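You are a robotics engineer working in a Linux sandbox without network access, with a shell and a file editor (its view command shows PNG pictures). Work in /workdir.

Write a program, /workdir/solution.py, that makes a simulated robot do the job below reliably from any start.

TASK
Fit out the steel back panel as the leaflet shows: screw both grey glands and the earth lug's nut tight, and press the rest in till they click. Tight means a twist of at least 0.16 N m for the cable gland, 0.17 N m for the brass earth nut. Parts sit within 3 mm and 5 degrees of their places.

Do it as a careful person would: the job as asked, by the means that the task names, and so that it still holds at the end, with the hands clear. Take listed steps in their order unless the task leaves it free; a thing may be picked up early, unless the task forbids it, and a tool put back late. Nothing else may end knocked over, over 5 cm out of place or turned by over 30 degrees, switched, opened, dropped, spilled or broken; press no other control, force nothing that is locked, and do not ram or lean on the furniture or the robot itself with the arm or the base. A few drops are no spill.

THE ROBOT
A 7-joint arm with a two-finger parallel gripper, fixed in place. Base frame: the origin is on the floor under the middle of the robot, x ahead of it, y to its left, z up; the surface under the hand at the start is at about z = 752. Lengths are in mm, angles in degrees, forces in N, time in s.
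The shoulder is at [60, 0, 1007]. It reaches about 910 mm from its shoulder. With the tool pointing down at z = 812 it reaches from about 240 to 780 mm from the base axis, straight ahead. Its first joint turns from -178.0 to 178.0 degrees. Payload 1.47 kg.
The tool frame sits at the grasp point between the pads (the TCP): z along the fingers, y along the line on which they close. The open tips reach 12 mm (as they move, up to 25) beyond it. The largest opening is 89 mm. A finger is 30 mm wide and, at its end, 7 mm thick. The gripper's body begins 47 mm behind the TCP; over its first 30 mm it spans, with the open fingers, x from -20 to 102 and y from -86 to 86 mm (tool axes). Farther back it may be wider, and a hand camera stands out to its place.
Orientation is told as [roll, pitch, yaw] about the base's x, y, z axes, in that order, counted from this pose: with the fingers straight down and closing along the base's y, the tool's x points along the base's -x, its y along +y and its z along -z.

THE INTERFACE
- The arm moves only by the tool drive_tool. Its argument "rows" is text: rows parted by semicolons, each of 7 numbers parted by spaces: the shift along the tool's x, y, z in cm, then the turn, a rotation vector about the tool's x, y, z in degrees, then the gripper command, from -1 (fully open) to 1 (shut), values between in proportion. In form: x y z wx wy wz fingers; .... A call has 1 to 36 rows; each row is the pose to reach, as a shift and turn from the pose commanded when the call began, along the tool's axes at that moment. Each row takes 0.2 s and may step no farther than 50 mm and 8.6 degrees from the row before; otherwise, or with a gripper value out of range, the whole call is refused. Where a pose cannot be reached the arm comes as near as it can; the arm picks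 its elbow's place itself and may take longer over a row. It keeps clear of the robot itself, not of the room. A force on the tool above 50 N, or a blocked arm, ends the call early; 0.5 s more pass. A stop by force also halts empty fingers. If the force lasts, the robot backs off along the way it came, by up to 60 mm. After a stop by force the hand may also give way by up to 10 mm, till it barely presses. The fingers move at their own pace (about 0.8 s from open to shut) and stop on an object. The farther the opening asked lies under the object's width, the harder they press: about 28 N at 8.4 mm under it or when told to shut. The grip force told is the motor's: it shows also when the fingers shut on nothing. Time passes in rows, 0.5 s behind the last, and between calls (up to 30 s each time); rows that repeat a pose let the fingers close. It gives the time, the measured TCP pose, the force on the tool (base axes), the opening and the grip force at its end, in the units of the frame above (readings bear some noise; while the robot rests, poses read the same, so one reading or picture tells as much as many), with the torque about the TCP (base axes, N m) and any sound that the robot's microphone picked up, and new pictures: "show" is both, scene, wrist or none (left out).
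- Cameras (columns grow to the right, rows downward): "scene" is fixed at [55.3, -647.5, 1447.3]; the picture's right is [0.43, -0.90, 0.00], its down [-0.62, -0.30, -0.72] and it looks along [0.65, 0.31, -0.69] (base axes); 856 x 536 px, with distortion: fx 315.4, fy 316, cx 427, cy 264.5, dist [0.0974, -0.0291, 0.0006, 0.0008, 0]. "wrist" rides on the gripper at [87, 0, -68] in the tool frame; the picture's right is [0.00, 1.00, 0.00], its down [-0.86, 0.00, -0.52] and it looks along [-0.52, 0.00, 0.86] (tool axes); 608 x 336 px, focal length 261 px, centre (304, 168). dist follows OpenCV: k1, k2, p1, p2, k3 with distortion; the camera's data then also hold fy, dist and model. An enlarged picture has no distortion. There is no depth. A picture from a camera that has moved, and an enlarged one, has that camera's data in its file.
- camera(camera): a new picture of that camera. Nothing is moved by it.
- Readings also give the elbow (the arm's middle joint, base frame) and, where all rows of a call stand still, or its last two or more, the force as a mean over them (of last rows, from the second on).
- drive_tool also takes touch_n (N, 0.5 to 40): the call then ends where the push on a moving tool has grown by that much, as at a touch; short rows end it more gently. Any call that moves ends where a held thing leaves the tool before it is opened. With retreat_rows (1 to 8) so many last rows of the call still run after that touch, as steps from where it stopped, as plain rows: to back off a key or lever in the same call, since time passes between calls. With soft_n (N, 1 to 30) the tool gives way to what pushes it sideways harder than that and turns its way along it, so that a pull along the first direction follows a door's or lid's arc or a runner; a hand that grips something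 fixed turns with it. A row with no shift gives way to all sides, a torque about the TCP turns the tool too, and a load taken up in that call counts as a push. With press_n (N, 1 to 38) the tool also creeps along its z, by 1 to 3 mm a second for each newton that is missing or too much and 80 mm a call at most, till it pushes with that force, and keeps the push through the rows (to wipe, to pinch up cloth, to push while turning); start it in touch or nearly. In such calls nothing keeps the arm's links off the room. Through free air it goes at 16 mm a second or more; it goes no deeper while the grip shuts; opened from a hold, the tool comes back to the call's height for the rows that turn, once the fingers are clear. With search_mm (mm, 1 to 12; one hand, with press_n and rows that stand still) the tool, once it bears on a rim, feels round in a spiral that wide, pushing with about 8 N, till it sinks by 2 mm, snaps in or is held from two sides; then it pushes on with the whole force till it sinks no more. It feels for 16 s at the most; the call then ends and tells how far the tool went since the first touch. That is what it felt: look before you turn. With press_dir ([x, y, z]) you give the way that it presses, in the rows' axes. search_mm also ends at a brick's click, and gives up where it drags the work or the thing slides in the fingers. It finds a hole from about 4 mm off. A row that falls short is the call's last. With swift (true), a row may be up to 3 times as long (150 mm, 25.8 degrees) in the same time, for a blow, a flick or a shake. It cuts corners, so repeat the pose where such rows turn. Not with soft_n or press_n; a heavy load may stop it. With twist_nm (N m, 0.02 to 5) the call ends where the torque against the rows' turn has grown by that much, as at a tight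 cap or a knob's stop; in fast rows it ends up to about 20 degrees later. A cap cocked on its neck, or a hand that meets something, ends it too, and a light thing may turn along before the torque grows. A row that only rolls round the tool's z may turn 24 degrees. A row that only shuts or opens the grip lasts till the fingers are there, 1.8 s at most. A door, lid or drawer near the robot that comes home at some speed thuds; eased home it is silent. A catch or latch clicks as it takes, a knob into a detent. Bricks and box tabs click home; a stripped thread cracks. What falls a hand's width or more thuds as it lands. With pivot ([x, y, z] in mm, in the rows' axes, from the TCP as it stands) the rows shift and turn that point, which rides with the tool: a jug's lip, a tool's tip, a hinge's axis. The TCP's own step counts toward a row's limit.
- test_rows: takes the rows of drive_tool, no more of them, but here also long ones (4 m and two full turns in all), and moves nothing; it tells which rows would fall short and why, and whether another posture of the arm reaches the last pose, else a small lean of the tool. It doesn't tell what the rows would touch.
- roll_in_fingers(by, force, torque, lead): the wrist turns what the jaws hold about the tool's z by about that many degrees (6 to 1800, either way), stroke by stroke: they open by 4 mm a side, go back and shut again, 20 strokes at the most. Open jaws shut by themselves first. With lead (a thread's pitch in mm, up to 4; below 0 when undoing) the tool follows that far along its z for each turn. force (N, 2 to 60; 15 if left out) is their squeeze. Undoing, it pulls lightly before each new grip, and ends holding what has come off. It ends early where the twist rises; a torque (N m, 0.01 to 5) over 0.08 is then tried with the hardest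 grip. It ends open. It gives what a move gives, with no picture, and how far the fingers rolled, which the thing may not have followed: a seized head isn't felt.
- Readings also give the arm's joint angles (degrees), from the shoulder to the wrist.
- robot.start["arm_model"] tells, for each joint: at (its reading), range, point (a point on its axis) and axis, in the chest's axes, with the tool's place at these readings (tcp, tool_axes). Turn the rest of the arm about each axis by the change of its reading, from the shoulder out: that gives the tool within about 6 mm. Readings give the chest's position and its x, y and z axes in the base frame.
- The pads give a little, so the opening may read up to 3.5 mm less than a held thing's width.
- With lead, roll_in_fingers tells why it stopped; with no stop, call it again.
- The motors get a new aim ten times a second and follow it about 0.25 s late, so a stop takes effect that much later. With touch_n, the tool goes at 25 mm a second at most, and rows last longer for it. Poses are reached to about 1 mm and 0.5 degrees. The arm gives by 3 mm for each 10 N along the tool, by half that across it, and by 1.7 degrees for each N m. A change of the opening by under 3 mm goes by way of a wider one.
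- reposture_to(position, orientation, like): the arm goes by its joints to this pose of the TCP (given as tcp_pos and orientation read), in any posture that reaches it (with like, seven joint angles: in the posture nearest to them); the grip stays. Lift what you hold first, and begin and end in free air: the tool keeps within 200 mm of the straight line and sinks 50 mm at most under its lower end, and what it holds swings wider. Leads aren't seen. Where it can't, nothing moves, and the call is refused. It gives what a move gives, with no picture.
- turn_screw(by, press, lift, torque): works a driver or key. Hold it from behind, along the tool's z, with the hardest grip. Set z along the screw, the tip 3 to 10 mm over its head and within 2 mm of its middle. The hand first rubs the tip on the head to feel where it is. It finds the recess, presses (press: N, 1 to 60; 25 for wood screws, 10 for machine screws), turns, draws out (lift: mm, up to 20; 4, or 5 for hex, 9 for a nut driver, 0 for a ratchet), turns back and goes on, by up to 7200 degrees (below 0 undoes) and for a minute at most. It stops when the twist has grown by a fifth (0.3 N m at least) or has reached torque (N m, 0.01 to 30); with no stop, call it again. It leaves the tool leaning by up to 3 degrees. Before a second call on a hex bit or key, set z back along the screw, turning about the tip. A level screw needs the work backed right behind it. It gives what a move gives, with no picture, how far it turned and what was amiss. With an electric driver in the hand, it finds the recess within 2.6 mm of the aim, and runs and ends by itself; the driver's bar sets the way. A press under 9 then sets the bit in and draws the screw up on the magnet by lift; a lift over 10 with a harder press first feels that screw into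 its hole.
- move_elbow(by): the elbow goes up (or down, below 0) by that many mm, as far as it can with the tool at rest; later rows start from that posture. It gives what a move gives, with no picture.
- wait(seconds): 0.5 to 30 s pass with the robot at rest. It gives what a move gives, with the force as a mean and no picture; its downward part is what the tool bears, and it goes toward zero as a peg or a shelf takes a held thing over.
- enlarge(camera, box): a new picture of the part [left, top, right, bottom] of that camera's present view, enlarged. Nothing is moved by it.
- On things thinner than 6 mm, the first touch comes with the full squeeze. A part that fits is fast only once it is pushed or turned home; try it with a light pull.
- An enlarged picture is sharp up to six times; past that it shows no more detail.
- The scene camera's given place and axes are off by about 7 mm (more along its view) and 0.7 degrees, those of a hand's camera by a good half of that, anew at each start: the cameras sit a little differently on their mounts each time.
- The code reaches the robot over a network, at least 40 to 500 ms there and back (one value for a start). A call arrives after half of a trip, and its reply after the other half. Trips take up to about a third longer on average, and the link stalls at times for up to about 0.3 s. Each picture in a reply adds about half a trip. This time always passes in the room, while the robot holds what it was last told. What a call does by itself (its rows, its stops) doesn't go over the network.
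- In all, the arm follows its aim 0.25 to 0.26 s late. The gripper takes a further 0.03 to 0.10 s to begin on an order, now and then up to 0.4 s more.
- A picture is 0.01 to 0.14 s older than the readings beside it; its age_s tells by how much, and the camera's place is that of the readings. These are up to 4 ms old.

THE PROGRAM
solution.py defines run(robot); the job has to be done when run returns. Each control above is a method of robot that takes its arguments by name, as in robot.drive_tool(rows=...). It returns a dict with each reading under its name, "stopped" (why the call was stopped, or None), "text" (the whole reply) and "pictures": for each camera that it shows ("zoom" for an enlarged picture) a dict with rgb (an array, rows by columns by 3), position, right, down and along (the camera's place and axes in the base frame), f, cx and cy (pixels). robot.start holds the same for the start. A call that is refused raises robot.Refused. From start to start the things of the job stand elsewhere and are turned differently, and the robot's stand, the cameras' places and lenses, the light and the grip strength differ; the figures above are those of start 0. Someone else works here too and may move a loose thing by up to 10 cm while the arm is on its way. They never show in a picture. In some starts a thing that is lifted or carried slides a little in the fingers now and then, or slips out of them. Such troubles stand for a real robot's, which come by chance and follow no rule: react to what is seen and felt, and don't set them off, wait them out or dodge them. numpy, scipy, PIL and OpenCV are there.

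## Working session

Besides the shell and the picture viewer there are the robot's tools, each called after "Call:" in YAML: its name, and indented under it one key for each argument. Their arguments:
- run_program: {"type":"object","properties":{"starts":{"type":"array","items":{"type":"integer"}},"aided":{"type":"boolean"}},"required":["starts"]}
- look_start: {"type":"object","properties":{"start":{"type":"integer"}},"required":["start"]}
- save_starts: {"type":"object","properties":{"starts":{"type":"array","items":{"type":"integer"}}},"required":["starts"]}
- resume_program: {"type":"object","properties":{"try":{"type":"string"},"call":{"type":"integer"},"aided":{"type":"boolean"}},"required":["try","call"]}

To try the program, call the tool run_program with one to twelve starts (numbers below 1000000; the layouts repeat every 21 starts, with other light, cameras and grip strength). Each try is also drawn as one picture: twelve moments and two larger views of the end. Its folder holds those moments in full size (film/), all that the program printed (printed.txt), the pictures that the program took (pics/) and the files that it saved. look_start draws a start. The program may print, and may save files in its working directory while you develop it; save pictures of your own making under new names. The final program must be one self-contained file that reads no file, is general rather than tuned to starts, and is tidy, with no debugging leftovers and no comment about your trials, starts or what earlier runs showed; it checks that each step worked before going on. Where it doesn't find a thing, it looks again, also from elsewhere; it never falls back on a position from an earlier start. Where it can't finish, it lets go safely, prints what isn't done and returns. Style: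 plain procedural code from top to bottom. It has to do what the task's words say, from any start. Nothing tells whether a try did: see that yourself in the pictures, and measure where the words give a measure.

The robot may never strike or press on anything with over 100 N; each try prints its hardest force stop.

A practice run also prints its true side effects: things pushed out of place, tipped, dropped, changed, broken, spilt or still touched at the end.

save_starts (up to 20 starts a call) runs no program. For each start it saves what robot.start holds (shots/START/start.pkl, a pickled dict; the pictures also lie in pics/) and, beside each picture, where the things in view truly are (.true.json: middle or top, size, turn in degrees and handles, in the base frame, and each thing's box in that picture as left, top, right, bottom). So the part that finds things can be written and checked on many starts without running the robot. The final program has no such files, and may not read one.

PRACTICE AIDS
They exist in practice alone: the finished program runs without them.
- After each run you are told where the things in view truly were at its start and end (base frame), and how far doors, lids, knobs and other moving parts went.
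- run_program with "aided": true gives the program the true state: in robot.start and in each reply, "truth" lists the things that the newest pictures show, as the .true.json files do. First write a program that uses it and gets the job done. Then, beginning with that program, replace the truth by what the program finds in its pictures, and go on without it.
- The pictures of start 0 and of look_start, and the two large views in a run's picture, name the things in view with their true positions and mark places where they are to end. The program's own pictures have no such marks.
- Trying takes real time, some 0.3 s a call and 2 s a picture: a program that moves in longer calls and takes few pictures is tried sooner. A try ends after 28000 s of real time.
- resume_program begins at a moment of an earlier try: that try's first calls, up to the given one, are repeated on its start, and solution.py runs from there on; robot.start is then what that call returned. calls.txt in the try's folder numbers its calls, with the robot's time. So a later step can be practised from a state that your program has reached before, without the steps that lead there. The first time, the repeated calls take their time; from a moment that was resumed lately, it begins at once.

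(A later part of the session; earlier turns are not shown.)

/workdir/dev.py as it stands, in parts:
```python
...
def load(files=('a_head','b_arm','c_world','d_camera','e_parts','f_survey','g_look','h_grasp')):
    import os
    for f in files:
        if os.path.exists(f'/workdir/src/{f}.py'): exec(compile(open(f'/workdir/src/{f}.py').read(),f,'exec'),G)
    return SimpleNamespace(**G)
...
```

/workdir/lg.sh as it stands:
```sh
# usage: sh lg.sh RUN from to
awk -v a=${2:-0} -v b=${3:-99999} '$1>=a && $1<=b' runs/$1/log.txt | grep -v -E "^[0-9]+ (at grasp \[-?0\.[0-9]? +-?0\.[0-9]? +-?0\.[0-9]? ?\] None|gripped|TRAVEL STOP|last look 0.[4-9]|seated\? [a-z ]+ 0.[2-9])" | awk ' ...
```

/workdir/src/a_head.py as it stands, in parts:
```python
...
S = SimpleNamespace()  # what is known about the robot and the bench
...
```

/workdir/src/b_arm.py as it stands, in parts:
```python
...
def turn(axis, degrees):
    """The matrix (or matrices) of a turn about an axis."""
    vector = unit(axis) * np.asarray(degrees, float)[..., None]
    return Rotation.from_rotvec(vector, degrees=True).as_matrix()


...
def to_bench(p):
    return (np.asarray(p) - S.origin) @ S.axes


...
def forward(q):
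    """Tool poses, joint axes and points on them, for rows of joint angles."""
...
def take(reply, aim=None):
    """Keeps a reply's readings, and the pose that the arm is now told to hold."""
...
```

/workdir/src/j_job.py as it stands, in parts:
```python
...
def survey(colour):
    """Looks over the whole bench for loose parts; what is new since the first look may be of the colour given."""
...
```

```bash
cd /workdir && sh lg.sh 019_start12 | grep -v -E "at grasp .* None|^[0-9]+ (hold 0.[4-9]|DONE)|direct True lean 0 tool 0|inspect .* 0\.[5-9][0-9] .* t[0-3] 3|heard: snap', sank"; echo;  sh lg.sh 019_start16 | grep -v -E "at grasp .* None|^[0-9]+ (hold 0.[4-9]|DONE)|direct True lean 0 tool 0|inspect .* 0\.[5-9][0-9] .* t[0-3] 3|heard: snap', sank"
```

```text
47 origin [ 371.63 -300.94 739.67] mount [-2.25 0.23 -1.54 0.12 0.23 0.33] yaw 134.97
58 REFUSED it found no way there; nothing moved [-83. -46. 0. 129. 10. 86. -37.]
100 SURVEY black:1.46/56@-470,-28 black:1.34/44@-346,84 blue:1.10/31@-184,174 blue:1.09/31@-52,180 blue:1.09/30@-334,-176 white:1.05/28@44,-180 white:
122 --- grasp gland direct False lean 15 tool 15 x 1 open 40 rest 0
163 put [-490. -152. 0.] [0. 0.1 0.2] [0.2, -0.4, 0.7] True
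209 LOST 0.0 [112. -63. 87.] the held thing left the tool; the commanded pose is now the measured one
223 REFUSED it found no way there; nothing moved [-83. -46. 0. 129. 10. 86. -37.]
262 SURVEY black:1.46/56@-466,-30 black:1.32/40@-346,84 blue:1.10/31@-184,174 blue:1.09/30@-52,180 blue:1.09/30@-334,-176 white:0.98/29@442,118 white:
298 inspect white 1.83 -> gland 0.24 [ 32.9 -20.2 43.2] t93 5 e[ 0. -0.9 -0.1] t93
298 --- grasp gland direct False lean 60 tool 30 x -4 open 40 rest 0
316 last look 0.36 [-0.1 0.3 0.1]
346 put [-490. -152. 0.] [0.6 0.1 1.1] [0.4, 0.2, 0.8] True
404 lowered [-0.2 0.2 3.6] 7.8 [-0.3, 0.7, -0.2]
467 roll [111.7 -62.3 66.1] ['fingers rolled: 1070.0', 'strokes: 7']
487 roll [111.7 -62.4 66.6] ['fingers rolled: 1.0', 'strokes: 2', 'TORQUE']
499 roll [111.7 -62.4 66.6] ['fingers rolled: 1.0', 'strokes: 2', 'TORQUE']
556 lowered [-0.2 0. 4.3] 7.8 [-0.2, -1.0, -0.6]
619 roll [ 47.9 -62.9 67. ] ['fingers rolled: 1060.0', 'strokes: 7']
640 roll [ 47.9 -63.2 67.2] ['fingers rolled: 2.0', 'strokes: 2', 'TORQUE']
652 roll [ 47.9 -62.9 67.3] ['fingers rolled: 0.0', 'strokes: 2', 'TORQUE']
726 inspect blue 0.75 -> grommet -0.13 [-198.2 159.2 14.5] t47 5 no truth
745 REFUSED it found no way there; nothing moved [-83. -46. 0. 129. 10. 86. -37.]
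786 SURVEY black:1.46/56@-466,-30 black:1.34/44@-346,86 blue:1.10/31@-116,162 blue:1.09/31@-52,180 blue:1.09/30@-334,-176 red:0.96/25@252,246 white:0.
840 press 12 3 [0.5, 0.3, 2.5] ['went[-1.0, 0.5, -4.9]', sank
840 depth [-1. 1. -1.]
842 press 20 0 [-7.2, 6.5, 19.8] ['heard: snap']
844 depth [-1.1 1.1 -1. ]
846 press 27 0 [-6.6, 3.8, 26.1] ['heard: snap']
850 depth [-1.2 1.2 -0.9]
863 press 25 0 [-7.2, 7.4, 25.8] ['heard: snap']
980 press 12 3 [-0.5, 0.1, 2.9] ['went[-1.6, 1.1, -5.3]', sank
980 depth [-0.7 0.4 -0.3]
982 press 20 0 [-7.6, 4.1, 19.8] []
984 depth [-0.7 0.5 -1. ]
986 press 27 0 [-9.0, 4.8, 28.2] ['heard: snap']
988 depth [-0.9 0.7 -1. ]
1002 press 25 0 [-8.9, 4.9, 25.6] ['heard: snap']
1082 inspect white 0.95 -> clip 0.75 [102.5 151.8 8.4] t90 3 e[ 0.4 -0.8 0. ] t90
1082 --- grasp clip direct False lean 105 tool 15 x -3 open 35 rest 90
1124 put [ 510. -103. 8.] [ 0.1 -0.6 0. ] [0.3, 0.7, 0.8] True
1141 inspect white 0.75 -> clip 0.73 [510.8 -91.4 8.2] t90 3 e[-0.3 -0.3 -0.2] t90
1141 --- grasp clip direct False lean 60 tool 30 x -3 open 35 rest 0
1152 last look 0.31 [ 0.1 -0.3 0.1]
1180 put [510. -12. 0.] [-0.1 -0.4 -1.6] [0.0, 0.2, 1.5] False
1200 inspect white 0.73 -> clip 0.74 [521.3 -18. 7.9] t90 3 e[ 0.1 -0.7 -0.4] t90
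1200 --- grasp clip direct False lean 90 tool 0 x 4 open 35 rest 90
1233 put [ 515. -101. 8.] [ 0. -0. -0.5] [0.2, 0.2, 1.9] False
1250 inspect white 0.74 -> clip 0.76 [510.3 -91.9 8.1] t90 3 e[-0.3 -0.6 -0.2] t90
1250 --- grasp clip direct False lean 60 tool 30 x -3 open 35 rest 0
1285 put [510. -12. 0.] [ 0.4 -0.2 1.9] [-0.1, -0.4, 1.4] True
1426 inspect black 1.46 -> grille 0.48 [-468.9 -29.4 8.4] t0 3 e[0.5 0.2 0. ] t0
1482 inspect green 0.25 -> green lamp 0.56 [451.5 -94.4 14.5] t179 3 e[ 0.5 -0.3 0.1] t180
1482 --- grasp green lamp direct False lean 150 tool 30 x -6 open 34 rest 90
1526 put [364. -56. 26.] [ 0.5 -0.4 2.1] [0.3, -0.2, 1.1] True
1546 inspect green 0.56 -> green lamp 0.62 [362.9 -40.7 27.4] t91 3 e[ 0.1 -0.6 0.1] t90
1546 --- grasp green lamp direct False lean 90 tool 0 x 0 open 34 rest 90
1584 put [500. -96. 11.] [-1.1 0.5 -0.7] [1.0, -0.2, 0.7] True
1601 inspect green 0.62 -> green lamp 0.65 [501.2 -82.9 11.4] t91 3 e[ 0.4 -0.5 0.1] t90
1601 --- grasp green lamp direct False lean 60 tool 30 x -2 open 34 rest 0
1640 put [460. -62. 0.] [-0.4 -0.5 1. ] [-0.4, -0.3, 0.4] True
1817 lug [0. 0. 0.] [-0.8 -0.5 0. ] [-0.2, 0.6, 0.5]
1873 lowered [ 0.1 -0. 13.6] 14.3 [0.2, -0.2, -0.6]
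1884 press 9 3 [-0.4, 0.5, -0.2] ['went[0.5, 0.0, -1.3]', sank
1884 searched [0.4 0.5 4.9]
1946 roll [-155.4 -1. 71.4] ['fingers rolled: 1090.0', 'strokes: 7']
2015 roll [-155.3 -0.4 69.8] ['fingers rolled: 1080.0', 'strokes: 7']
2035 roll [-155.2 -0.5 69.7] ['fingers rolled: 11.0', 'strokes: 2', 'TORQUE']
2046 roll [-155.2 -0.3 69.7] ['fingers rolled: 1.0', 'strokes: 2', 'TORQUE']
2079 inspect black 1.34 -> buffer 0.19 [-339.4 74.6 13.6] t41 5 e[ 0.5 -0.9 0.3] t41
2079 --- grasp buffer direct False lean 60 tool 19 x -12 open 37 rest 0
2096 last look 0.3 [0.1 0.2 0. ]
2125 put [-470. -122. 0.] [-0.6 -0. 0.1] [1.5, 1.2, 1.3] True
2189 press 12 3 [0.9, -0.4, 1.6] ['went[0.2, 2.2, -6.7]', sank
2189 depth [-0.4 1.3 -0.5]
2191 press 20 0 [-5.4, 8.2, 19.1] []
2194 depth [-0.7 1.7 -1.2]
2196 press 27 0 [-5.2, 9.5, 27.5] []
2220 inspect black 0.94 -> buffer 0.63 [-446.9 69.2 10.6] t4 3 e[ 0.7 -0.1 0.2] t0
2269 inspect black 0.92 -> buffer 0.67 [-246.3 184.7 10.4] t4 3 e[ 0.4 -0.5 0.1] t0
2369 heard ['snap', 'pop', 'snap', 'pop', 'snap', 'snap', 'snap', 'pop', 'snap', 'snap', 'snap', 'snap', 'snap', 'snap', 'snap', 'snap', 'pop', 'snap'

50 origin [372.12 371.05 739.62] mount [ 1.23 2.46 -1.75 0.31 -0.29 0.01] yaw 225.03
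110 SURVEY black:1.46/56@-316,216 black:1.34/44@-332,84 blue:1.11/29@-338,-176 blue:1.11/30@-430,150 blue:1.11/30@-80,140 white:1.07/28@422,-168 white
129 inspect white 1.07 -> gland 0.55 [ 420.8 -167.2 13.5] t94 3 e[ 0.6 -0.6 0.1] t93
129 --- grasp gland direct False lean 60 tool 30 x -4 open 40 rest 0
172 put [ 460. -142. 0.] [ 0.4 -0.1 1.8] [-0.1, 0.4, 1.1] True
234 lowered [-0.3 0.6 5.6] 7.8 [-0.6, 0.0, -0.2]
296 roll [111.2 -63. 65.7] ['fingers rolled: 1070.0', 'strokes: 7']
318 roll [110.5 -62.8 65.6] ['fingers rolled: 63.0', 'strokes: 3', 'TORQUE']
329 roll [110.5 -62.8 65.7] ['fingers rolled: 0.0', 'strokes: 2', 'TORQUE']
385 lowered [-0.2 0.3 5.8] 7.8 [-2.4, 1.1, 0.0]
447 roll [ 47.2 -63.3 68.5] ['fingers rolled: 1060.0', 'strokes: 7']
480 roll [ 47.1 -62.2 68.3] ['fingers rolled: 173.0', 'strokes: 4', 'TORQUE']
492 roll [ 47.1 -62.6 68.3] ['fingers rolled: 1.0', 'strokes: 2', 'TORQUE']
576 --- grasp grommet direct False lean 15 tool 15 x 2 open 41 rest 0
621 put [ 460. -142. 0.] [0.4 0.6 0.7] [0.8, -0.8, 0.5] True
958 --- grasp grille direct False lean 15 tool 18 x 25 open 71 rest 0
1013 put [ 490. -142. 0.] [ 0.4 -0.5 1.2] [-0.4, 0.4, 0.7] True
1097 --- grasp green lamp direct False lean 15 tool 15 x 0 open 34 rest 0
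1134 put [ 460. -142. 0.] [ 1.1 -0.1 0. ] [0.7, -0.1, -0.3] True
1317 lug [0. 0. 0.] [-0.2 0.9 14.6] [0.2, -0.6, 0.4]
1325 lug [0.8 0.8 0. ] [ 0.9 0.6 14.7] [0.4, -1.2, 1.1]
1333 lug [-0.3 1.1 0. ] [-0.2 1.6 15.1] [0.2, 0.2, 0.1]
1345 lug [-1.1 0.3 0. ] [-0.4 0.2 -0.2] [0.0, 0.7, -0.4]
1406 lowered [ 0.2 0.4 14.8] 14.3 [-0.6, 0.5, 1.5]
1419 press 9 3 [-0.4, 0.6, 1.7] ['went[0.4, 1.0, -2.3]', sank
1419 searched [0.1 2.3 4.3]
1479 roll [-156. -0.4 68.8] ['fingers rolled: 1080.0', 'strokes: 7']
1556 roll [-156. -0.3 66.1] ['fingers rolled: 1031.0', 'strokes: 8', 'TORQUE']
1585 roll [-156. -0.3 66. ] ['fingers rolled: 80.0', 'strokes: 4']
1621 inspect black 1.34 -> buffer 0.26 [-302.8 86.1 13.5] t41 5 e[ 0.8 -0. 0.1] t41
1621 --- grasp buffer direct False lean 30 tool 27 x -11 open 31 rest 0
1673 put [ 460. -142. 0.] [ 0.3 0.1 -0.4] [0.4, 0.2, 1.4] True
1886 inspect black 0.80 -> buffer 0.22 [-224. 48.1 17.8] t12 5 e[ 0.7 -0.7 0.4] t9
1886 --- grasp buffer direct True lean 0 tool 12 x -10 open 37 rest 0
1932 heard ['snap', 'snap', 'snap', 'snap', 'snap', 'snap', 'snap', 'snap', 'snap', 'snap', 'snap', 'snap', 'snap'] cpu 151
```

```bash
cd /workdir && awk '$1>=2180 && $1<=2215' runs/019_start12/log.txt | cut -c1-200; for k in 18 19; do echo; sh lg.sh 019_start$k | grep -v -E "at grasp .* None|^[0-9]+ (hold 0.[4-9]|DONE)|direct True lean 0 tool 0|inspect .* 0\.[5-9][0-9] .* t[0-3] 3|heard: snap', sank|put .* True"; done
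```

```text
2189 press 12 3 [0.9, -0.4, 1.6] ['the tool went since the first touch: [0.2, 2.2, -6.7]', 'stopped in row 5: it sank and bears again, or is held from two sides; the commanded pose i']
2189 depth [-0.4  1.3 -0.5]
2191 press 20 0 [-5.4, 8.2, 19.1] []
2194 depth [-0.7  1.7 -1.2]
2196 press 27 0 [-5.2, 9.5, 27.5] []
2204 seated? buffer 0.66 [-0.1  0.2 -0.8] truth rubber buffer e[ 0.4 -0.4  0.3] t0
2204 DONE buffer

163 origin [524.48 149.6 739.54] mount [ 2.27 -5.43 -6.29 0.33 -0.31 0.27] yaw 179.99
224 SURVEY black:1.46/56@-336,86 blue:1.11/32@-462,-52 blue:1.10/30@-204,-170 blue:1.08/29@-68,-178 black:0.94/24@-436,82 black:0.94/24@-358,178 black
286 lowered [-0.3 0.4 5.2] 7.8 [0.9, 0.8, -1.3]
349 roll [111.9 -62.1 65.7] ['fingers rolled: 1050.0', 'strokes: 7']
370 roll [111.8 -61.3 66. ] ['fingers rolled: 11.0', 'strokes: 2', 'TORQUE']
382 roll [111.7 -61.2 66.1] ['fingers rolled: 1.0', 'strokes: 2', 'TORQUE']
491 lowered [0. 0.5 5.4] 7.8 [0.5, 1.0, -0.7]
553 roll [ 47.4 -61.3 66.5] ['fingers rolled: 1040.0', 'strokes: 7']
576 roll [ 47.5 -61.4 66.8] ['fingers rolled: 31.0', 'strokes: 2', 'TORQUE']
587 roll [ 47.1 -61.2 66.8] ['fingers rolled: 1.0', 'strokes: 2', 'TORQUE']
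608 --- grasp grommet direct False lean 15 tool 15 x 0 open 41 rest 0
777 press 12 3 [0.1, -0.9, 0.3] ['went[-1.3, -1.3, -6.1]', sank
777 depth [-0.9 -1.5 -1.1]
779 press 20 0 [-8.1, -4.8, 19.7] ['heard: snap']
782 depth [-1. -1.8 -1. ]
784 press 27 0 [-8.4, -3.8, 27.7] ['heard: snap']
788 depth [-1.3 -1.8 -0.9]
803 press 25 0 [-12.1, -5.4, 26.3] ['heard: snap']
881 inspect blue 0.74 -> grommet -0.13 [ -72.8 -165. 15.1] t23 5 no truth
947 SURVEY black:1.46/56@-334,86 blue:1.09/30@-138,-154 black:0.93/24@-436,82 black:0.93/24@-358,178 black:0.90/24@-288,-178 white:0.87/20@502,-54 gre
1045 last look 0.34 [0.3 0.2 0. ]
1100 --- grasp clip direct False lean 15 tool 15 x 1 open 35 rest 0
1294 --- grasp grille direct False lean 15 tool 15 x -1 open 65 rest 0
1478 press 12 3 [0.6, -0.9, 0.7] ['went[-1.0, 0.2, 0.0]', sank
1478 depth [-1. 0.5 0.1]
1480 press 20 0 [-7.1, -2.2, 19.1] []
1484 depth [-1. 0.5 0.1]
1486 press 27 0 [-9.2, -2.7, 27.5] []
1490 depth [-1.3 0.3 0.1]
1504 press 25 0 [-9.0, -2.5, 23.2] ['heard: snap']
1531 inspect red 0.83 -> red lamp 0.66 [252. 152.8 11.6] t90 3 e[ 0.2 -0.5 0.1] t90
1531 --- grasp red lamp direct False lean 90 tool 0 x 2 open 34 rest 90
1586 inspect red 0.66 -> red lamp 0.69 [461.1 -21.7 11.8] t91 3 e[-0.3 -0.5 0.3] t90
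1586 --- grasp red lamp direct False lean 60 tool 30 x -2 open 34 rest 0
1750 lug [0. 0. 0.] [ 0.1 -0. 13.9] [0.1, 0.9, -0.2]
1760 lug [-0. 1.1 0. ] [-0.8 0.9 6. ] [0.2, -0.2, -0.2]
1762 press 4 0 [-2.1, -0.3, 4.3] []
1823 lowered [ 0.7 1.3 14.6] 14.3 [-1.1, 0.1, 0.0]
1832 press 9 3 [0.2, 1.3, -1.0] ['went[-0.3, -0.4, -0.6]', sank
1832 searched [ 0.3 -0.1 5.9]
1893 roll [-155.6 0.5 72.1] ['fingers rolled: 1080.0', 'strokes: 7']
1961 roll [-1.553e+02 -1.000e-01 6.940e+01] ['fingers rolled: 1080.0', 'strokes: 7']
1981 roll [-155.5 -0.5 69.5] ['fingers rolled: 11.0', 'strokes: 2', 'TORQUE']
1993 roll [-155.6 -1.5 69.3] ['fingers rolled: 1.0', 'strokes: 2', 'TORQUE']
2012 --- grasp buffer direct False lean 30 tool 30 x -5 open 37 rest 0
2128 --- grasp buffer direct False lean 30 tool 30 x -3 open 37 rest 0
2310 inspect black 0.65 -> buffer 0.52 [-266.1 -28.2 18.7] t4 3 e[-0.6 -0.3 0.3] t0
2353 heard ['snap', 'snap', 'pop', 'snap', 'pop', 'snap', 'snap', 'snap', 'snap', 'snap', 'snap', 'snap', 'snap', 'snap', 'snap', 'snap', 'snap'] cpu 

41 origin [574. 50.22 739.48] mount [-2.78 2.88 -9.75 -0.38 0.39 0.24] yaw 180.0
80 SURVEY black:1.46/56@-334,86 blue:1.12/30@-390,-180 blue:1.09/30@-208,-184 blue:1.06/29@-260,30 red:0.95/24@-0,-168 green:0.95/25@206,154 white:0.9
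114 inspect white 0.92 -> clip 0.62 [432.4 -51.1 8.4] t90 3 e[-1.1 -0.1 -0.2] t90
167 lowered [-0. -0.5 4.4] 7.8 [0.3, 0.3, 0.8]
230 roll [112.3 -60.8 68.1] ['fingers rolled: 1070.0', 'strokes: 7']
250 roll [112.2 -60.3 68.2] ['fingers rolled: 2.0', 'strokes: 2', 'TORQUE']
262 roll [112.2 -59.8 68.2] ['fingers rolled: 1.0', 'strokes: 2', 'TORQUE']
274 inspect white 0.79 -> clip 0.52 [219.6 -62. 13. ] t26 3 e[-1. 0.6 -0.5] t26
323 lowered [ 0.4 -0.2 4.4] 7.8 [0.8, -0.9, 0.7]
385 roll [ 47.8 -60.4 66.7] ['fingers rolled: 1060.0', 'strokes: 7']
405 roll [ 48.1 -60.6 66.9] ['fingers rolled: 11.0', 'strokes: 2', 'TORQUE']
416 roll [ 48.2 -60.7 67. ] ['fingers rolled: 0.0', 'strokes: 2', 'TORQUE']
504 press 12 3 [0.4, -0.2, 2.1] ['went[-0.3, 0.1, 0.0]', sank
504 depth [ 0.7 -0.5 -0.3]
505 press 20 0 [-7.6, -2.5, 20.0] ['heard: snap']
508 depth [ 0.2 -0.7 -0.3]
510 press 27 0 [-10.1, -1.8, 26.9] ['heard: snap']
513 depth [-0. -0.8 -0.8]
525 press 25 0 [-10.9, -3.8, 24.8] []
529 press 36 0 [-14.8, -3.1, 36.8] []
534 NOT DONE grommet
630 press 12 3 [-0.3, -0.8, 1.2] ['went[-0.3, -1.5, -6.0]', sank
630 depth [-0.1 -2. -0.9]
632 press 20 0 [-9.8, -2.9, 21.3] []
634 depth [-0.3 -2.1 -0.8]
635 press 27 0 [-10.2, -2.7, 28.6] []
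638 depth [-0.4 -2.1 -0.8]
650 press 25 0 [-13.4, -4.4, 26.1] ['heard: snap']
655 --- grasp clip direct False lean 30 tool 30 x -8 open 35 rest 0
690 --- grasp clip direct False lean 90 tool 0 x -4 open 35 rest 90
723 --- grasp clip direct False lean 30 tool 4 x -2 open 35 rest 0
817 inspect white 0.62 -> clip 0.67 [ 519.7 -143.2 8.5] t90 3 e[-1.2 -0.5 -0. ] t90
817 --- grasp clip direct False lean 60 tool 30 x -3 open 35 rest 0
968 last look 0.37 [-0.2 -1.9 -0.1]
1142 lug [0. 0. 0.] [-0.5 0.5 0. ] [-0.2, -0.8, 0.3]
1191 lowered [ 0.2 -0.7 5.6] 14.3 [0.4, -0.8, 0.2]
1252 roll [-154.7 1.1 72.4] ['fingers rolled: 1080.0', 'strokes: 7']
1320 roll [-154.7 2.2 70.1] ['fingers rolled: 1080.0', 'strokes: 7']
1339 roll [-154.6 1.8 70.1] ['fingers rolled: 11.0', 'strokes: 2', 'TORQUE']
1350 roll [-154.5 2. 70.1] ['fingers rolled: 2.0', 'strokes: 2', 'TORQUE']
1366 --- grasp buffer direct False lean 15 tool 15 x -0 open 37 rest 0
1450 press 12 3 [-0.3, -0.1, 0.5] ['went[0.0, -0.5, -0.5]', sank
1450 depth [ 0. -0.7 -0.8]
1452 press 20 0 [-10.3, 2.6, 20.0] ['heard: snap']
1518 inspect black 0.91 -> buffer 0.54 [-409.6 21.1 10.9] t42 3 e[-0.9 -0.2 -0.7] t43
1518 --- grasp buffer direct False lean 45 tool 3 x -11 open 37 rest 0
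1644 press 12 3 [0.7, -0.3, 0.9] ['went[-1.2, -0.9, -7.9]', sank
1644 depth [-0.9 -1. -0.9]
1645 press 20 0 [-8.7, -4.7, 19.2] ['heard: snap']
1653 heard ['snap', 'snap', 'pop', 'snap', 'pop', 'snap', 'pop', 'snap', 'snap', 'snap', 'snap', 'snap', 'snap', 'snap', 'snap', 'snap', 'snap', 'snap
```

```bash
cd /workdir && cat dev.py t_plan.py; ls runs | tr '\n' ' '; grep -h -E "^[0-9]+ at grasp" runs/019_*/log.txt | grep None | sed -e 's/.*\[//' -e 's/\].*//' | python3 -c "
import sys,numpy as np
a=np.array([[float(x) for x in l.split()] for l in sys.stdin]); print(len(a),a.mean(0),a.std(0),np.percentile(np.linalg.norm(a,axis=1),[25,50,75,90,99]))"; grep -h -E "^[0-9]+ at grasp" runs/019_*/log.txt | grep -v None | cut -c1-60
```

```text
import pickle,glob,json,sys,re
from types import SimpleNamespace
G={}
def load(files=('a_head','b_arm','c_world','d_camera','e_parts','f_survey','g_look','h_grasp')):
    import os
    for f in files:
        if os.path.exists(f'/workdir/src/{f}.py'): exec(compile(open(f'/workdir/src/{f}.py').read(),f,'exec'),G)
    return SimpleNamespace(**G)
def setup(M,d):
    import numpy as np
    S=M.S; S.mount,S.origin,S.axes=d['mount'],d['origin'],d['axes']
    S.robot=SimpleNamespace(start=d['start'])
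    S.shoulder=np.array(d['start']['chest position'])+np.array(d['start']['arm_model']['point'][0])@np.array(d['start']['chest axes'])
    return [M.corrected(p,S.mount) for p in d['views']]
def survey(M,k):
    f=sorted(glob.glob(f'/workdir/runs/*_start{k}/survey.pkl'))[-1]
    d=pickle.load(open(f,'rb')); return setup(M,d)
def truth(k):
    L=[]
    for c in ('scene','wrist'):
        for t in json.load(open(f'/workdir/shots/{k%21}/pics/000_{c}.true.json'))['things']:
            if not any(t['name']==o['name'] and t['centre']==o['centre'] for o in L): L.append(t)
    return L
import numpy as np,dev,sys,time,pickle,os
from types import SimpleNamespace as N
M=dev.load(); S=M.S
NAME={'gland':'gland','grommet':'grommet','clip':'clip','grille':'grille','green':'green lamp','red':'red lamp','lug':'lug','nut':'nut','buffer':'buffer'}
JOBS=[('gland',112,-62),('gland',48,-62),('grommet',-15,-62),('grommet',-65,-62),('grommet',-115,-62),('clip',130,0),('clip',75,0),('clip',20,0),('grille',-70,52),('green lamp',40,62),('red lamp',95,62),('lug',-131,0),('nut',-155,0),('buffer',168,83),('buffer',-168,83),('buffer',168,-83),('buffer',-168,-83)]
def setup(k):
    V=dev.survey(M,k); S.ground=M.draw_ground(); S.balance=M.white_balance(V); M.place_furniture(V,[M.colours(v) for v in V])
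    S.parts=[]; S.dice=np.random.default_rng(0)
    for o in pickle.load(open(f'viz/fit{k}.pkl','rb'))[:-1]:
        if o['sc']>0.12: S.parts.append(N(kind=o['n'],p=o['p'],R=o['R'],solid=True,seated=False))
def run(k):
    setup(k)
    for kind,u,v in JOBS:
        K=M.KINDS[kind]; job=N(kind=kind,p=M.on_bench(u,v,30-K.seat if kind!='nut' else 31.2))
        c=[p for p in S.parts if p.kind==kind and not p.seated]
        if not c: print('no',kind); continue
        part=c[0]; s=f"{k} {kind} {M.to_bench(part.p).round()} t{M.angle(part.R[:,2],M.Z):.0f}:"; t=time.time()
        for it in range(4):
            M.update_world(part); g=next(filter(None,(M.plan_grasp(part,None if any(sk) else job,sk) for sk in M.SKEWS)),None)
            if g is None: s+=' NONE'; break
            s+=f" [lean {M.angle(g.R[:,2],-M.Z):.0f} tool {M.angle(g.pose[1][:,2],-M.Z):.0f} x{(g.p+g.R@K.middle)[0]:.0f} op{g.opening-g.width:.0f}"
            if g.direct: s+=' direct]'; break
            part.p,part.R=M.rest_pose(g,part.p,job); s+=f" ->{M.angle(g.up,M.Z):.0f} at {M.to_bench(part.p).round()}]"
        part.p,part.R,part.seated=job.p,S.axes,True
        if it or 'NONE' in s or 'tool 0' not in s or g.opening-g.across<6: print(s,f'{time.time()-t:.0f}s')
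for k in sys.argv[1:]: run(int(k))
002_start1 003_start0 004_start0 005_start0 006_start0 007_start0 008_start0 009_start0 010_start0 011_start0 012_start0 013_start0 014_start0 014_start21 015_start0 015_start8 016_start0 016_start1 016_start2 016_start3 016_start4 016_start5 016_start6 016_start7 016_start8 016_start9 017_start10 017_start11 017_start12 017_start13 017_start14 017_start15 017_start16 017_start17 017_start18 017_start19 018_start0 018_start13 019_start12 019_start14 019_start16 019_start18 019_start19 019_start3 019_start4 019_start9 199 [-0.00854271  0.03366834  0.03869347] [0.42577436 0.4910476  0.48501184] [0.42426407 0.7        0.97466593 1.21077479 1.64641526]
527 at grasp [-0.1  0.7 -1.3] stopped in row 4: the force on
1434 at grasp [-0.  -0.1 -2.5] stopped in row 4: the force o
1462 at grasp [-0.9  0.4 -2.4] stopped in row 6: the force o
1488 at grasp [ 0.5  0.5 -2.7] stopped in row 5: the force o
```

```bash
cd /workdir && cat > x_err.py <<'EOF'

def run(robot):
    S.robot, S.heard, S.opening = robot, [], 40
    take(robot.start)
    p0, R0 = S.p.copy(), S.R.copy()
    def go(d, n=1):
        rows = "; ".join([" ".join(f"{v:.4f}" for v in np.r_[R0.T @ np.array(d) / 10, 0, 0, 0, 0])] * n)
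        r = robot.drive_tool(rows=rows)
        go.cmd = go.cmd + d
        print(d, n, (np.array(r["tcp_pos"]) - go.cmd).round(1), np.round(r["orientation"], 1))
    go.cmd = p0
    go([20, 0, 0]); go([0, 0, 0]); go([0, 0, 0]); go([0, 0, 0], 3)
    for k in range(5): go([0.3, 0, 0], 2)
    for k in range(5): go([0, 0, -0.5], 2)
    for k in range(4): go([0, (-1) ** k, 0], 2)
    for k in range(4): go([0, 10 * (-1) ** k, 0], 2); go([0, 0, 0], 1)
EOF
cat src/a_head.py src/b_arm.py x_err.py > solution.py
```

```text
(no output)
```

Call:
run_program:
  starts: [0]
  aided: true

```text
start 0: the program ran to its end; ended at 35 s after 26 calls; force stops 0; side effects: none; picture: runs/020_start0/film.png
truly, at the start (base frame, mm): earth lug middle [570.0, -83.0, 767.0], turned -90.0 degrees; rubber buffer middle [574.0, 610.0, 750.0], turned -172.0 degrees; rubber buffer middle [295.0, 516.0, 750.0], turned -77.0 degrees; rubber buffer middle [656.0, 485.0, 750.0], turned 167.0 degrees; rubber buffer middle [298.0, 567.0, 750.0], turned 2.0 degrees; stepped grommet middle [614.0, 308.0, 755.0], turned -106.0 degrees; stepped grommet middle [456.0, 647.0, 752.0], turned 127.0 degrees; stepped grommet middle [472.0, 421.0, 764.0], turned -169.0 degrees; cable clip middle [315.0, 159.0, 751.0], turned 51.0 degrees; cable clip middle [316.0, -185.0, 751.0], turned 45.0 degrees; cable clip middle [613.0, -109.0, 751.0], turned -1.0 degrees; vent grille middle [298.0, 337.0, 748.0], turned -64.0 degrees; green signal lamp middle [301.0, -16.0, 754.0], turned -25.0 degrees; red signal lamp middle [611.0, 97.0, 754.0], turned -141.0 degrees; cable gland middle [617.0, -156.0, 758.0], turned -99.0 degrees; cable gland middle [769.0, -112.0, 758.0], turned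 -24.0 degrees
truly, at the end (base frame, mm): earth lug middle [570.0, -83.0, 767.0], turned -90.0 degrees; rubber buffer middle [574.0, 610.0, 750.0], turned -172.0 degrees; rubber buffer middle [295.0, 516.0, 750.0], turned -77.0 degrees; rubber buffer middle [656.0, 485.0, 750.0], turned 167.0 degrees; rubber buffer middle [298.0, 567.0, 750.0], turned 2.0 degrees; stepped grommet middle [614.0, 308.0, 755.0], turned -106.0 degrees; stepped grommet middle [456.0, 647.0, 752.0], turned 127.0 degrees; stepped grommet middle [472.0, 421.0, 764.0], turned -169.0 degrees; cable clip middle [315.0, 159.0, 751.0], turned 51.0 degrees; cable clip middle [316.0, -185.0, 751.0], turned 45.0 degrees; cable clip middle [613.0, -109.0, 751.0], turned -1.0 degrees; vent grille middle [298.0, 337.0, 748.0], turned -64.0 degrees; green signal lamp middle [301.0, -16.0, 754.0], turned -25.0 degrees; red signal lamp middle [611.0, 97.0, 754.0], turned -141.0 degrees; cable gland middle [617.0, -156.0, 758.0], turned -99.0 degrees; cable gland middle [769.0, -112.0, 758.0], turned -24.0 degrees
[20, 0, 0] 1 [-0.1 -0.4  0.8] [-0.1  0.   0. ]
[0, 0, 0] 1 [-0.2 -0.4  0.9] [-0.1  0.   0. ]
[0, 0, 0] 1 [-0.2 -0.4  0.9] [-0.1  0.   0. ]
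[0, 0, 0] 3 [-0.2 -0.4  0.9] [-0.1  0.   0. ]
[0.3, 0, 0] 2 [-0.5 -0.4  0.9] [-0.1  0.   0. ]
[0.3, 0, 0] 2 [-0.8 -0.4  0.9] [-0.1  0.   0. ]
[0.3, 0, 0] 2 [0.1 0.2 0.5] [-0.1  0.   0. ]
[0.3, 0, 0] 2 [-0.3  0.3  0.5] [-0.1  0.   0. ]
[0.3, 0, 0] 2 [-0.6  0.2  0.5] [-0.1  0.   0. ]
[0, 0, -0.5] 2 [-0.6  0.3  0. ] [-0.1  0.   0. ]
[0, 0, -0.5] 2 [-0.6  0.3  0.5] [-0.1  0.   0. ]
[0, 0, -0.5] 2 [-0.7  0.4 -0.5] [-0.1  0.   0. ]
[0, 0, -0.5] 2 [-0.4  0.2 -0.8] [-0.1  0.   0. ]
[0, 0, -0.5] 2 [-0.4  0.2 -0.2] [-0.1  0.   0. ]
[0, 1, 0] 2 [-0.   0.9 -0.1] [-0.1  0.   0. ]
[0, -1, 0] 2 [-0.4  0.4 -0.4] [-0.1  0.   0. ]
[0, 1, 0] 2 [ 0.1  0.8 -0.2] [-0.1  0.   0. ]
[0, -1, 0] 2 [-0.2  0.3 -0.5] [-0.1  0.   0. ]
[0, 10, 0] 2 [ 0.1  0.2 -0.2] [-0.1  0.   0. ]
[0, 0, 0] 1 [ 0.1 -0.1  0. ] [-0.1  0.   0. ]
[0, -10, 0] 2 [ 0.5  0.5 -0.2] [-0.1  0.   0. ]
[0, 0, 0] 1 [ 0.5  0.7 -0.3] [-0.1  0.   0. ]
[0, 10, 0] 2 [-0.2  0.9  0.3] [-0.1  0.   0. ]
[0, 0, 0] 1 [-0.2  0.8  0.2] [-0.1  0.   0. ]
[0, -10, 0] 2 [-0.6  1.  -0.2] [-0.1  0.   0. ]
[0, 0, 0] 1 [-0.6  1.2 -0.3] [-0.1  0.   0. ]
```

```bash
cd /workdir && for k in 3 4 9 12 14 16 18 19; do echo $k $(grep gripped runs/019_start$k/log.txt | awk '{print $4}' | sort -n | awk '{a[NR]=$1} END{print a[1],a[int(NR/2)],a[NR]}'); done; grep -h "seated?" runs/019_*/log.txt | sed -e 's/ lamp//' -e 's/\[ */[/' | awk '{print $3,$4,$5,$6,$7,$8}' | sed -e 's/truth.*//' -e 's/[][]//g' | sort -k1,1 -k2,2n | awk '{if($1!=k){if(k)print k,s; k=$1; s=""} s=s" "$2"/"$5} END{print k,s}'; grep -h -A1 -E "^[0-9]+ --- grasp" runs/019_*/log.txt >/dev/null; python3 - <<'EOF'
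import re,glob,numpy as np,collections
D=collections.defaultdict(list)
for f in glob.glob('/workdir/runs/019_*/log.txt'):
    kind=None
    for l in open(f):
        m=re.match(r'\d+ --- grasp (\w+)( lamp)? direct (\w+) lean (\d+)',l)
        if m: kind=(m[1],m[4]=='0')
        m=re.match(r'\d+ hold ([\d.]+) \[(.*?)\] (\S+)',l)
        if m: D[kind].append([float(m[1])]+[float(x) for x in m[2].split()]+[float(m[3])])
for k,v in sorted(D.items()):
    v=np.array(v); print(k,len(v),'min sc',v[:,0].min(),'med',np.median(v,0).round(1),'sd',v.std(0).round(1),'n>2',(np.linalg.norm(v[:,1:4],axis=1)>2).sum())
EOF
```

```text
3 25.1 25.9 26.8
4 21.2 27.8 28.2
9 15.5 22.8 23.4
12 15.7 27.9 28.6
14 22.4 23.0 23.6
16 27.3 27.9 28.5
18 15.3 24.9 25.4
19 27.2 27.9 28.3
buffer  0.53/0.2 0.55/-0.5 0.55/-0. 0.56/0. 0.57/-0.6 0.58/-0.5 0.59/-0.5 0.60/-0.6 0.61/-0.3 0.61/-0.3 0.62/-0.5 0.63/-0. 0.63/-0.7 0.63/-0.7 0.63/-0.4 0.63/-1. 0.63/-0. 0.64/-0. 0.65/-0.9 0.65/-1. 0.66/-0.8 0.67/-0.7
clip  0.20/1. 0.21/0.3 0.22/0.5 0.22/2.1 0.24/0.5 0.24/0.8 0.24/0.2 0.25/0.7 0.25/0.9 0.26/1.7 0.27/0. 0.27/1.4 0.28/0.8 0.28/1.2 0.28/0.8 0.28/1.1 0.29/-0.1 0.29/0.2 0.29/0.6 0.30/0.5 0.30/0.6 0.30/0.7 0.38/0.5 0.38/0.4
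gland  0.24/0.1 0.25/0. 0.25/0.4 0.28/0.2 0.28/0. 0.28/0.2 0.29/0.8 0.29/0.4 0.30/0.5 0.30/0.3 0.32/0.5 0.32/0.9 0.32/0.4 0.33/0.1 0.34/0.7 0.34/0.6
green  0.44/0.2 0.46/0.3 0.49/0.6 0.50/-0.2 0.50/0. 0.52/-0.3 0.54/0.4
grille  0.26/0.2 0.40/0.2 0.56/0. 0.63/0.2 0.75/0.3 0.79/-0.3 0.80/-0.2
grommet  0.71/0.2 0.71/0.2 0.71/-0.3 0.72/0.1 0.72/0.1 0.72/0.2 0.72/0.2 0.72/-0.5 0.73/-0.2 0.73/0.1 0.73/-0.9 0.73/-0.3 0.73/-0.3 0.74/-0.2 0.74/-0. 0.74/-0.1 0.74/-0.2 0.74/-0.4 0.75/-0.2 0.75/-0.3 0.75/-0.1 0.75/-0.6 0.75/-0.3 0.76/-0.1 0.76/0.2 0.76/-0.1 0.76/0.2
lug  0.49/0.4 0.57/-0.1 0.58/0.9 0.58/0.5 0.60/0.3 0.62/-0.3
nut  0.59/-0.5 0.61/0.3 0.62/0.1 0.64/0.5 0.65/0.2 0.67/-0.
red  0.71/0.5 0.75/0. 0.76/-0.1 0.76/0.7 0.77/0.3 0.77/0.2
('buffer', False) 9 min sc 0.4 med [ 0.5 -0.5  0.1  0.1  1.5] sd [0.  1.1 0.3 0.7 3. ] n>2 1
('buffer', True) 22 min sc 0.48 med [ 0.5 -1.   0.2 -0.1  0.6] sd [0.  0.5 0.3 0.6 0.6] n>2 1
('clip', False) 15 min sc 0.48 med [ 0.5 -0.7 -0.1  0.   0.2] sd [0.  0.8 0.2 2.  3.8] n>2 2
('clip', True) 27 min sc 0.42 med [ 0.5 -0.2 -0.1  0.   0.3] sd [0.  0.7 0.3 0.8 1.6] n>2 1
('gland', False) 8 min sc 0.56 med [ 0.6 -0.4 -0.2  0.4 -2.4] sd [0.  0.7 0.5 0.4 1.5] n>2 0
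('gland', True) 16 min sc 0.39 med [ 0.6 -0.2  0.2 -0.4  0.4] sd [0.1 0.6 0.3 0.6 0.2] n>2 1
('green', False) 4 min sc 0.5 med [ 0.5 -0.2  0.1 -0.2  0.5] sd [0.  0.3 0.3 0.3 1.7] n>2 0
('green', True) 7 min sc 0.49 med [ 0.5 -0.4  0.2 -0.5  1.2] sd [0.  0.5 0.2 0.3 0.7] n>2 0
('grille', False) 4 min sc 0.42 med [0.5 0.6 0.2 1.2 0. ] sd [0.1 0.7 0.4 1.3 2.8] n>2 1
('grille', True) 7 min sc 0.57 med [ 0.6 -0.8 -0.3  0.4 -0.2] sd [0.  1.  0.5 0.2 0.2] n>2 1
('grommet', False) 6 min sc 0.39 med [ 0.5 -0.6  0.1 -0.4 -0.9] sd [0.1 0.9 0.4 0.4 0.8] n>2 1
('grommet', True) 29 min sc 0.46 med [ 0.6 -1.1  0.   0.2 -0.7] sd [0.  0.6 0.5 0.6 1. ] n>2 3
('lug', True) 6 min sc 0.55 med [ 0.6 -0.6 -0.2 -0.2 -0.2] sd [0.  0.4 0.5 0.2 0.4] n>2 0
('nut', False) 1 min sc 0.46 med [ 0.5 -0.8  0.3  1.  -2. ] sd [0. 0. 0. 0. 0.] n>2 0
('nut', True) 6 min sc 0.43 med [ 0.5 -0.7  0.4  0.4  0.6] sd [0.  0.2 0.4 0.3 0.6] n>2 0
('red', False) 3 min sc 0.57 med [ 0.6  0.6 -0.2 -0.3  0.9] sd [0.  0.5 0.2 0.1 0.8] n>2 0
('red', True) 6 min sc 0.52 med [ 0.6 -0.3  0.1 -0.2  1.2] sd [0.  0.4 0.3 0.4 0.4] n>2 0
```

```bash
cd /workdir && cat > t_ref.py <<'EOF'
import numpy as np,dev
M=dev.load(); S=M.S
np.set_printoptions(suppress=True,precision=2)
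for k,q,org in ((3,[23,58,0,71,44,95,-142],None),(3,[22,50,0,73,44,100,-137],None),(14,[3,24,0,128,-72,65,148],None),(12,[-83,-46,0,129,10,86,-37],None)):
    V=dev.survey(M,k)
    if k==14: S.origin=np.array([424.59,301.06,739.5]); S.axes=M.turn(M.Z,-90)
    p,R,ax,pts=M.forward(np.array([q],float))
    print(k,'tcp',p[0].round(),'bench',M.to_bench(p[0]).round(),'z',R[0][:,2],'x',R[0][:,0]); print(M.to_bench(pts[0]).round()[3:], pts[0].round()[3], 'cam',M.to_bench(p[0]+R[0]@M.CAMERA_AT).round())
print(S.robot.start['arm_model'])
EOF
python3 t_ref.py; grep -B3 -A3 REFUSED runs/019_start14/log.txt | cut -c1-150
```

```text
3 tcp [469. 364. 787.] bench [-465.   44.   47.] z [-0.75  0.43 -0.5 ] x [-0.44  0.24  0.86]
[[-209. -111.  378.]
 [-331.  179.  223.]
 [-331.  179.  223.]
 [-400.  156.  123.]] [ 314.  108. 1118.] cam [-456.   57.  157.]
3 tcp [470. 358. 862.] bench [-458.   45.  122.] z [-0.75  0.44 -0.5 ] x [-0.43  0.26  0.87]
[[-197. -126.  415.]
 [-321.  180.  294.]
 [-321.  180.  294.]
 [-393.  157.  197.]] [ 299.   97. 1155.] cam [-451.   59.  231.]
14 tcp [ 494. -160.  807.] bench [461.  70.  67.] z [-0.   -0.86 -0.5 ] x [ 0.01 -0.5   0.86]
[[ 292. -198.  514.]
 [ 281.   31.  248.]
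 [ 281.   31.  248.]
 [ 332.   70.  143.]] [ 227.    9. 1253.] cam [446.  71. 177.]
12 tcp [ 135. -270. 1143.] bench [ 144. -190.  403.] z [ 0.2  -0.17 -0.97] x [ 0.67 -0.69  0.26]
[[-105. -569.  509.]
 [ 101. -311.  627.]
 [ 101. -311.  627.]
 [ 146. -228.  548.]] [  39.  173. 1248.] cam [ 147. -123.  491.]
{'at': [-90.94, -5.25, -0.69, 115.27, -0.07, 69.97, 88.37], 'range': [[-175.0, 175.0], [-116.0, 118.0], [-175.0, 175.0], [-3.0, 181.0], [-175.0, 175.0], [-95.0, 178.0], [-175.0, 175.0]], 'point': [[60.0, 0.0, 0.0], [60.0, 0.0, 0.0], [60.4, 26.8, 291.8], [58.9, -25.4, 296.6], [49.1, -373.6, 252.1], [49.1, -373.6, 252.1], [47.0, -449.6, 155.2]], 'axis': [[0.0, 0.0, 1.0], [0.9999, -0.0164, 0.0], [0.0015, 0.0916, 0.9958], [0.9996, -0.0284, 0.0011], [-0.0263, -0.9392, -0.3423], [0.9996, -0.028, 0.0], [0.0, -0.0001, -1.0]], 'slides': [False, False, False, False, False, False, False], 'tcp': [47.0, -449.6, 5.4], 'tool_axes': [[-1.0, -0.0004, 0.0], [-0.0004, 1.0, -0.0001], [0.0, -0.0001, -1.0]]}
168 last look 0.62 [-0.   0.5  0.1]
178 at grasp [-0.1  0.2 -0. ] None
179 gripped 28.8 23.3 [0.0, 0.0, 0.5]
183 REFUSED it found no way there; nothing moved [  3.  24.   0. 128. -72.  65. 148.]
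183 TRAVEL STOP [446.  55.  95.] None
183 REFUSED it found no way there; nothing moved [  3.  22.   0. 128. -71.  66. 147.]
183 TRAVEL STOP [446.  55.  95.] None
183 REFUSED it found no way there; nothing moved [  3.  20.   0. 129. -71.  66. 146.]
183 TRAVEL STOP [446.  55.  95.] None
183 REFUSED it found no way there; nothing moved [  4.  18.   0. 129. -70.  67. 144.]
183 TRAVEL STOP [446.  55.  95.] None
183 REFUSED it found no way there; nothing moved [  4.  15.   0. 129. -69.  68. 142.]
183 TRAVEL STOP [446.  55.  95.] None
183 REFUSED it found no way there; nothing moved [  4.  12.   0. 129. -67.  69. 138.]
183 TRAVEL STOP [446.  55.  95.] None
183 PUT HERE False
212 inspect white 0.56 -> gland 0.53 [453.9  50.5  13.4] t93 3 truth cable gland e[ 0.1  1.1 -0.1] t93
```

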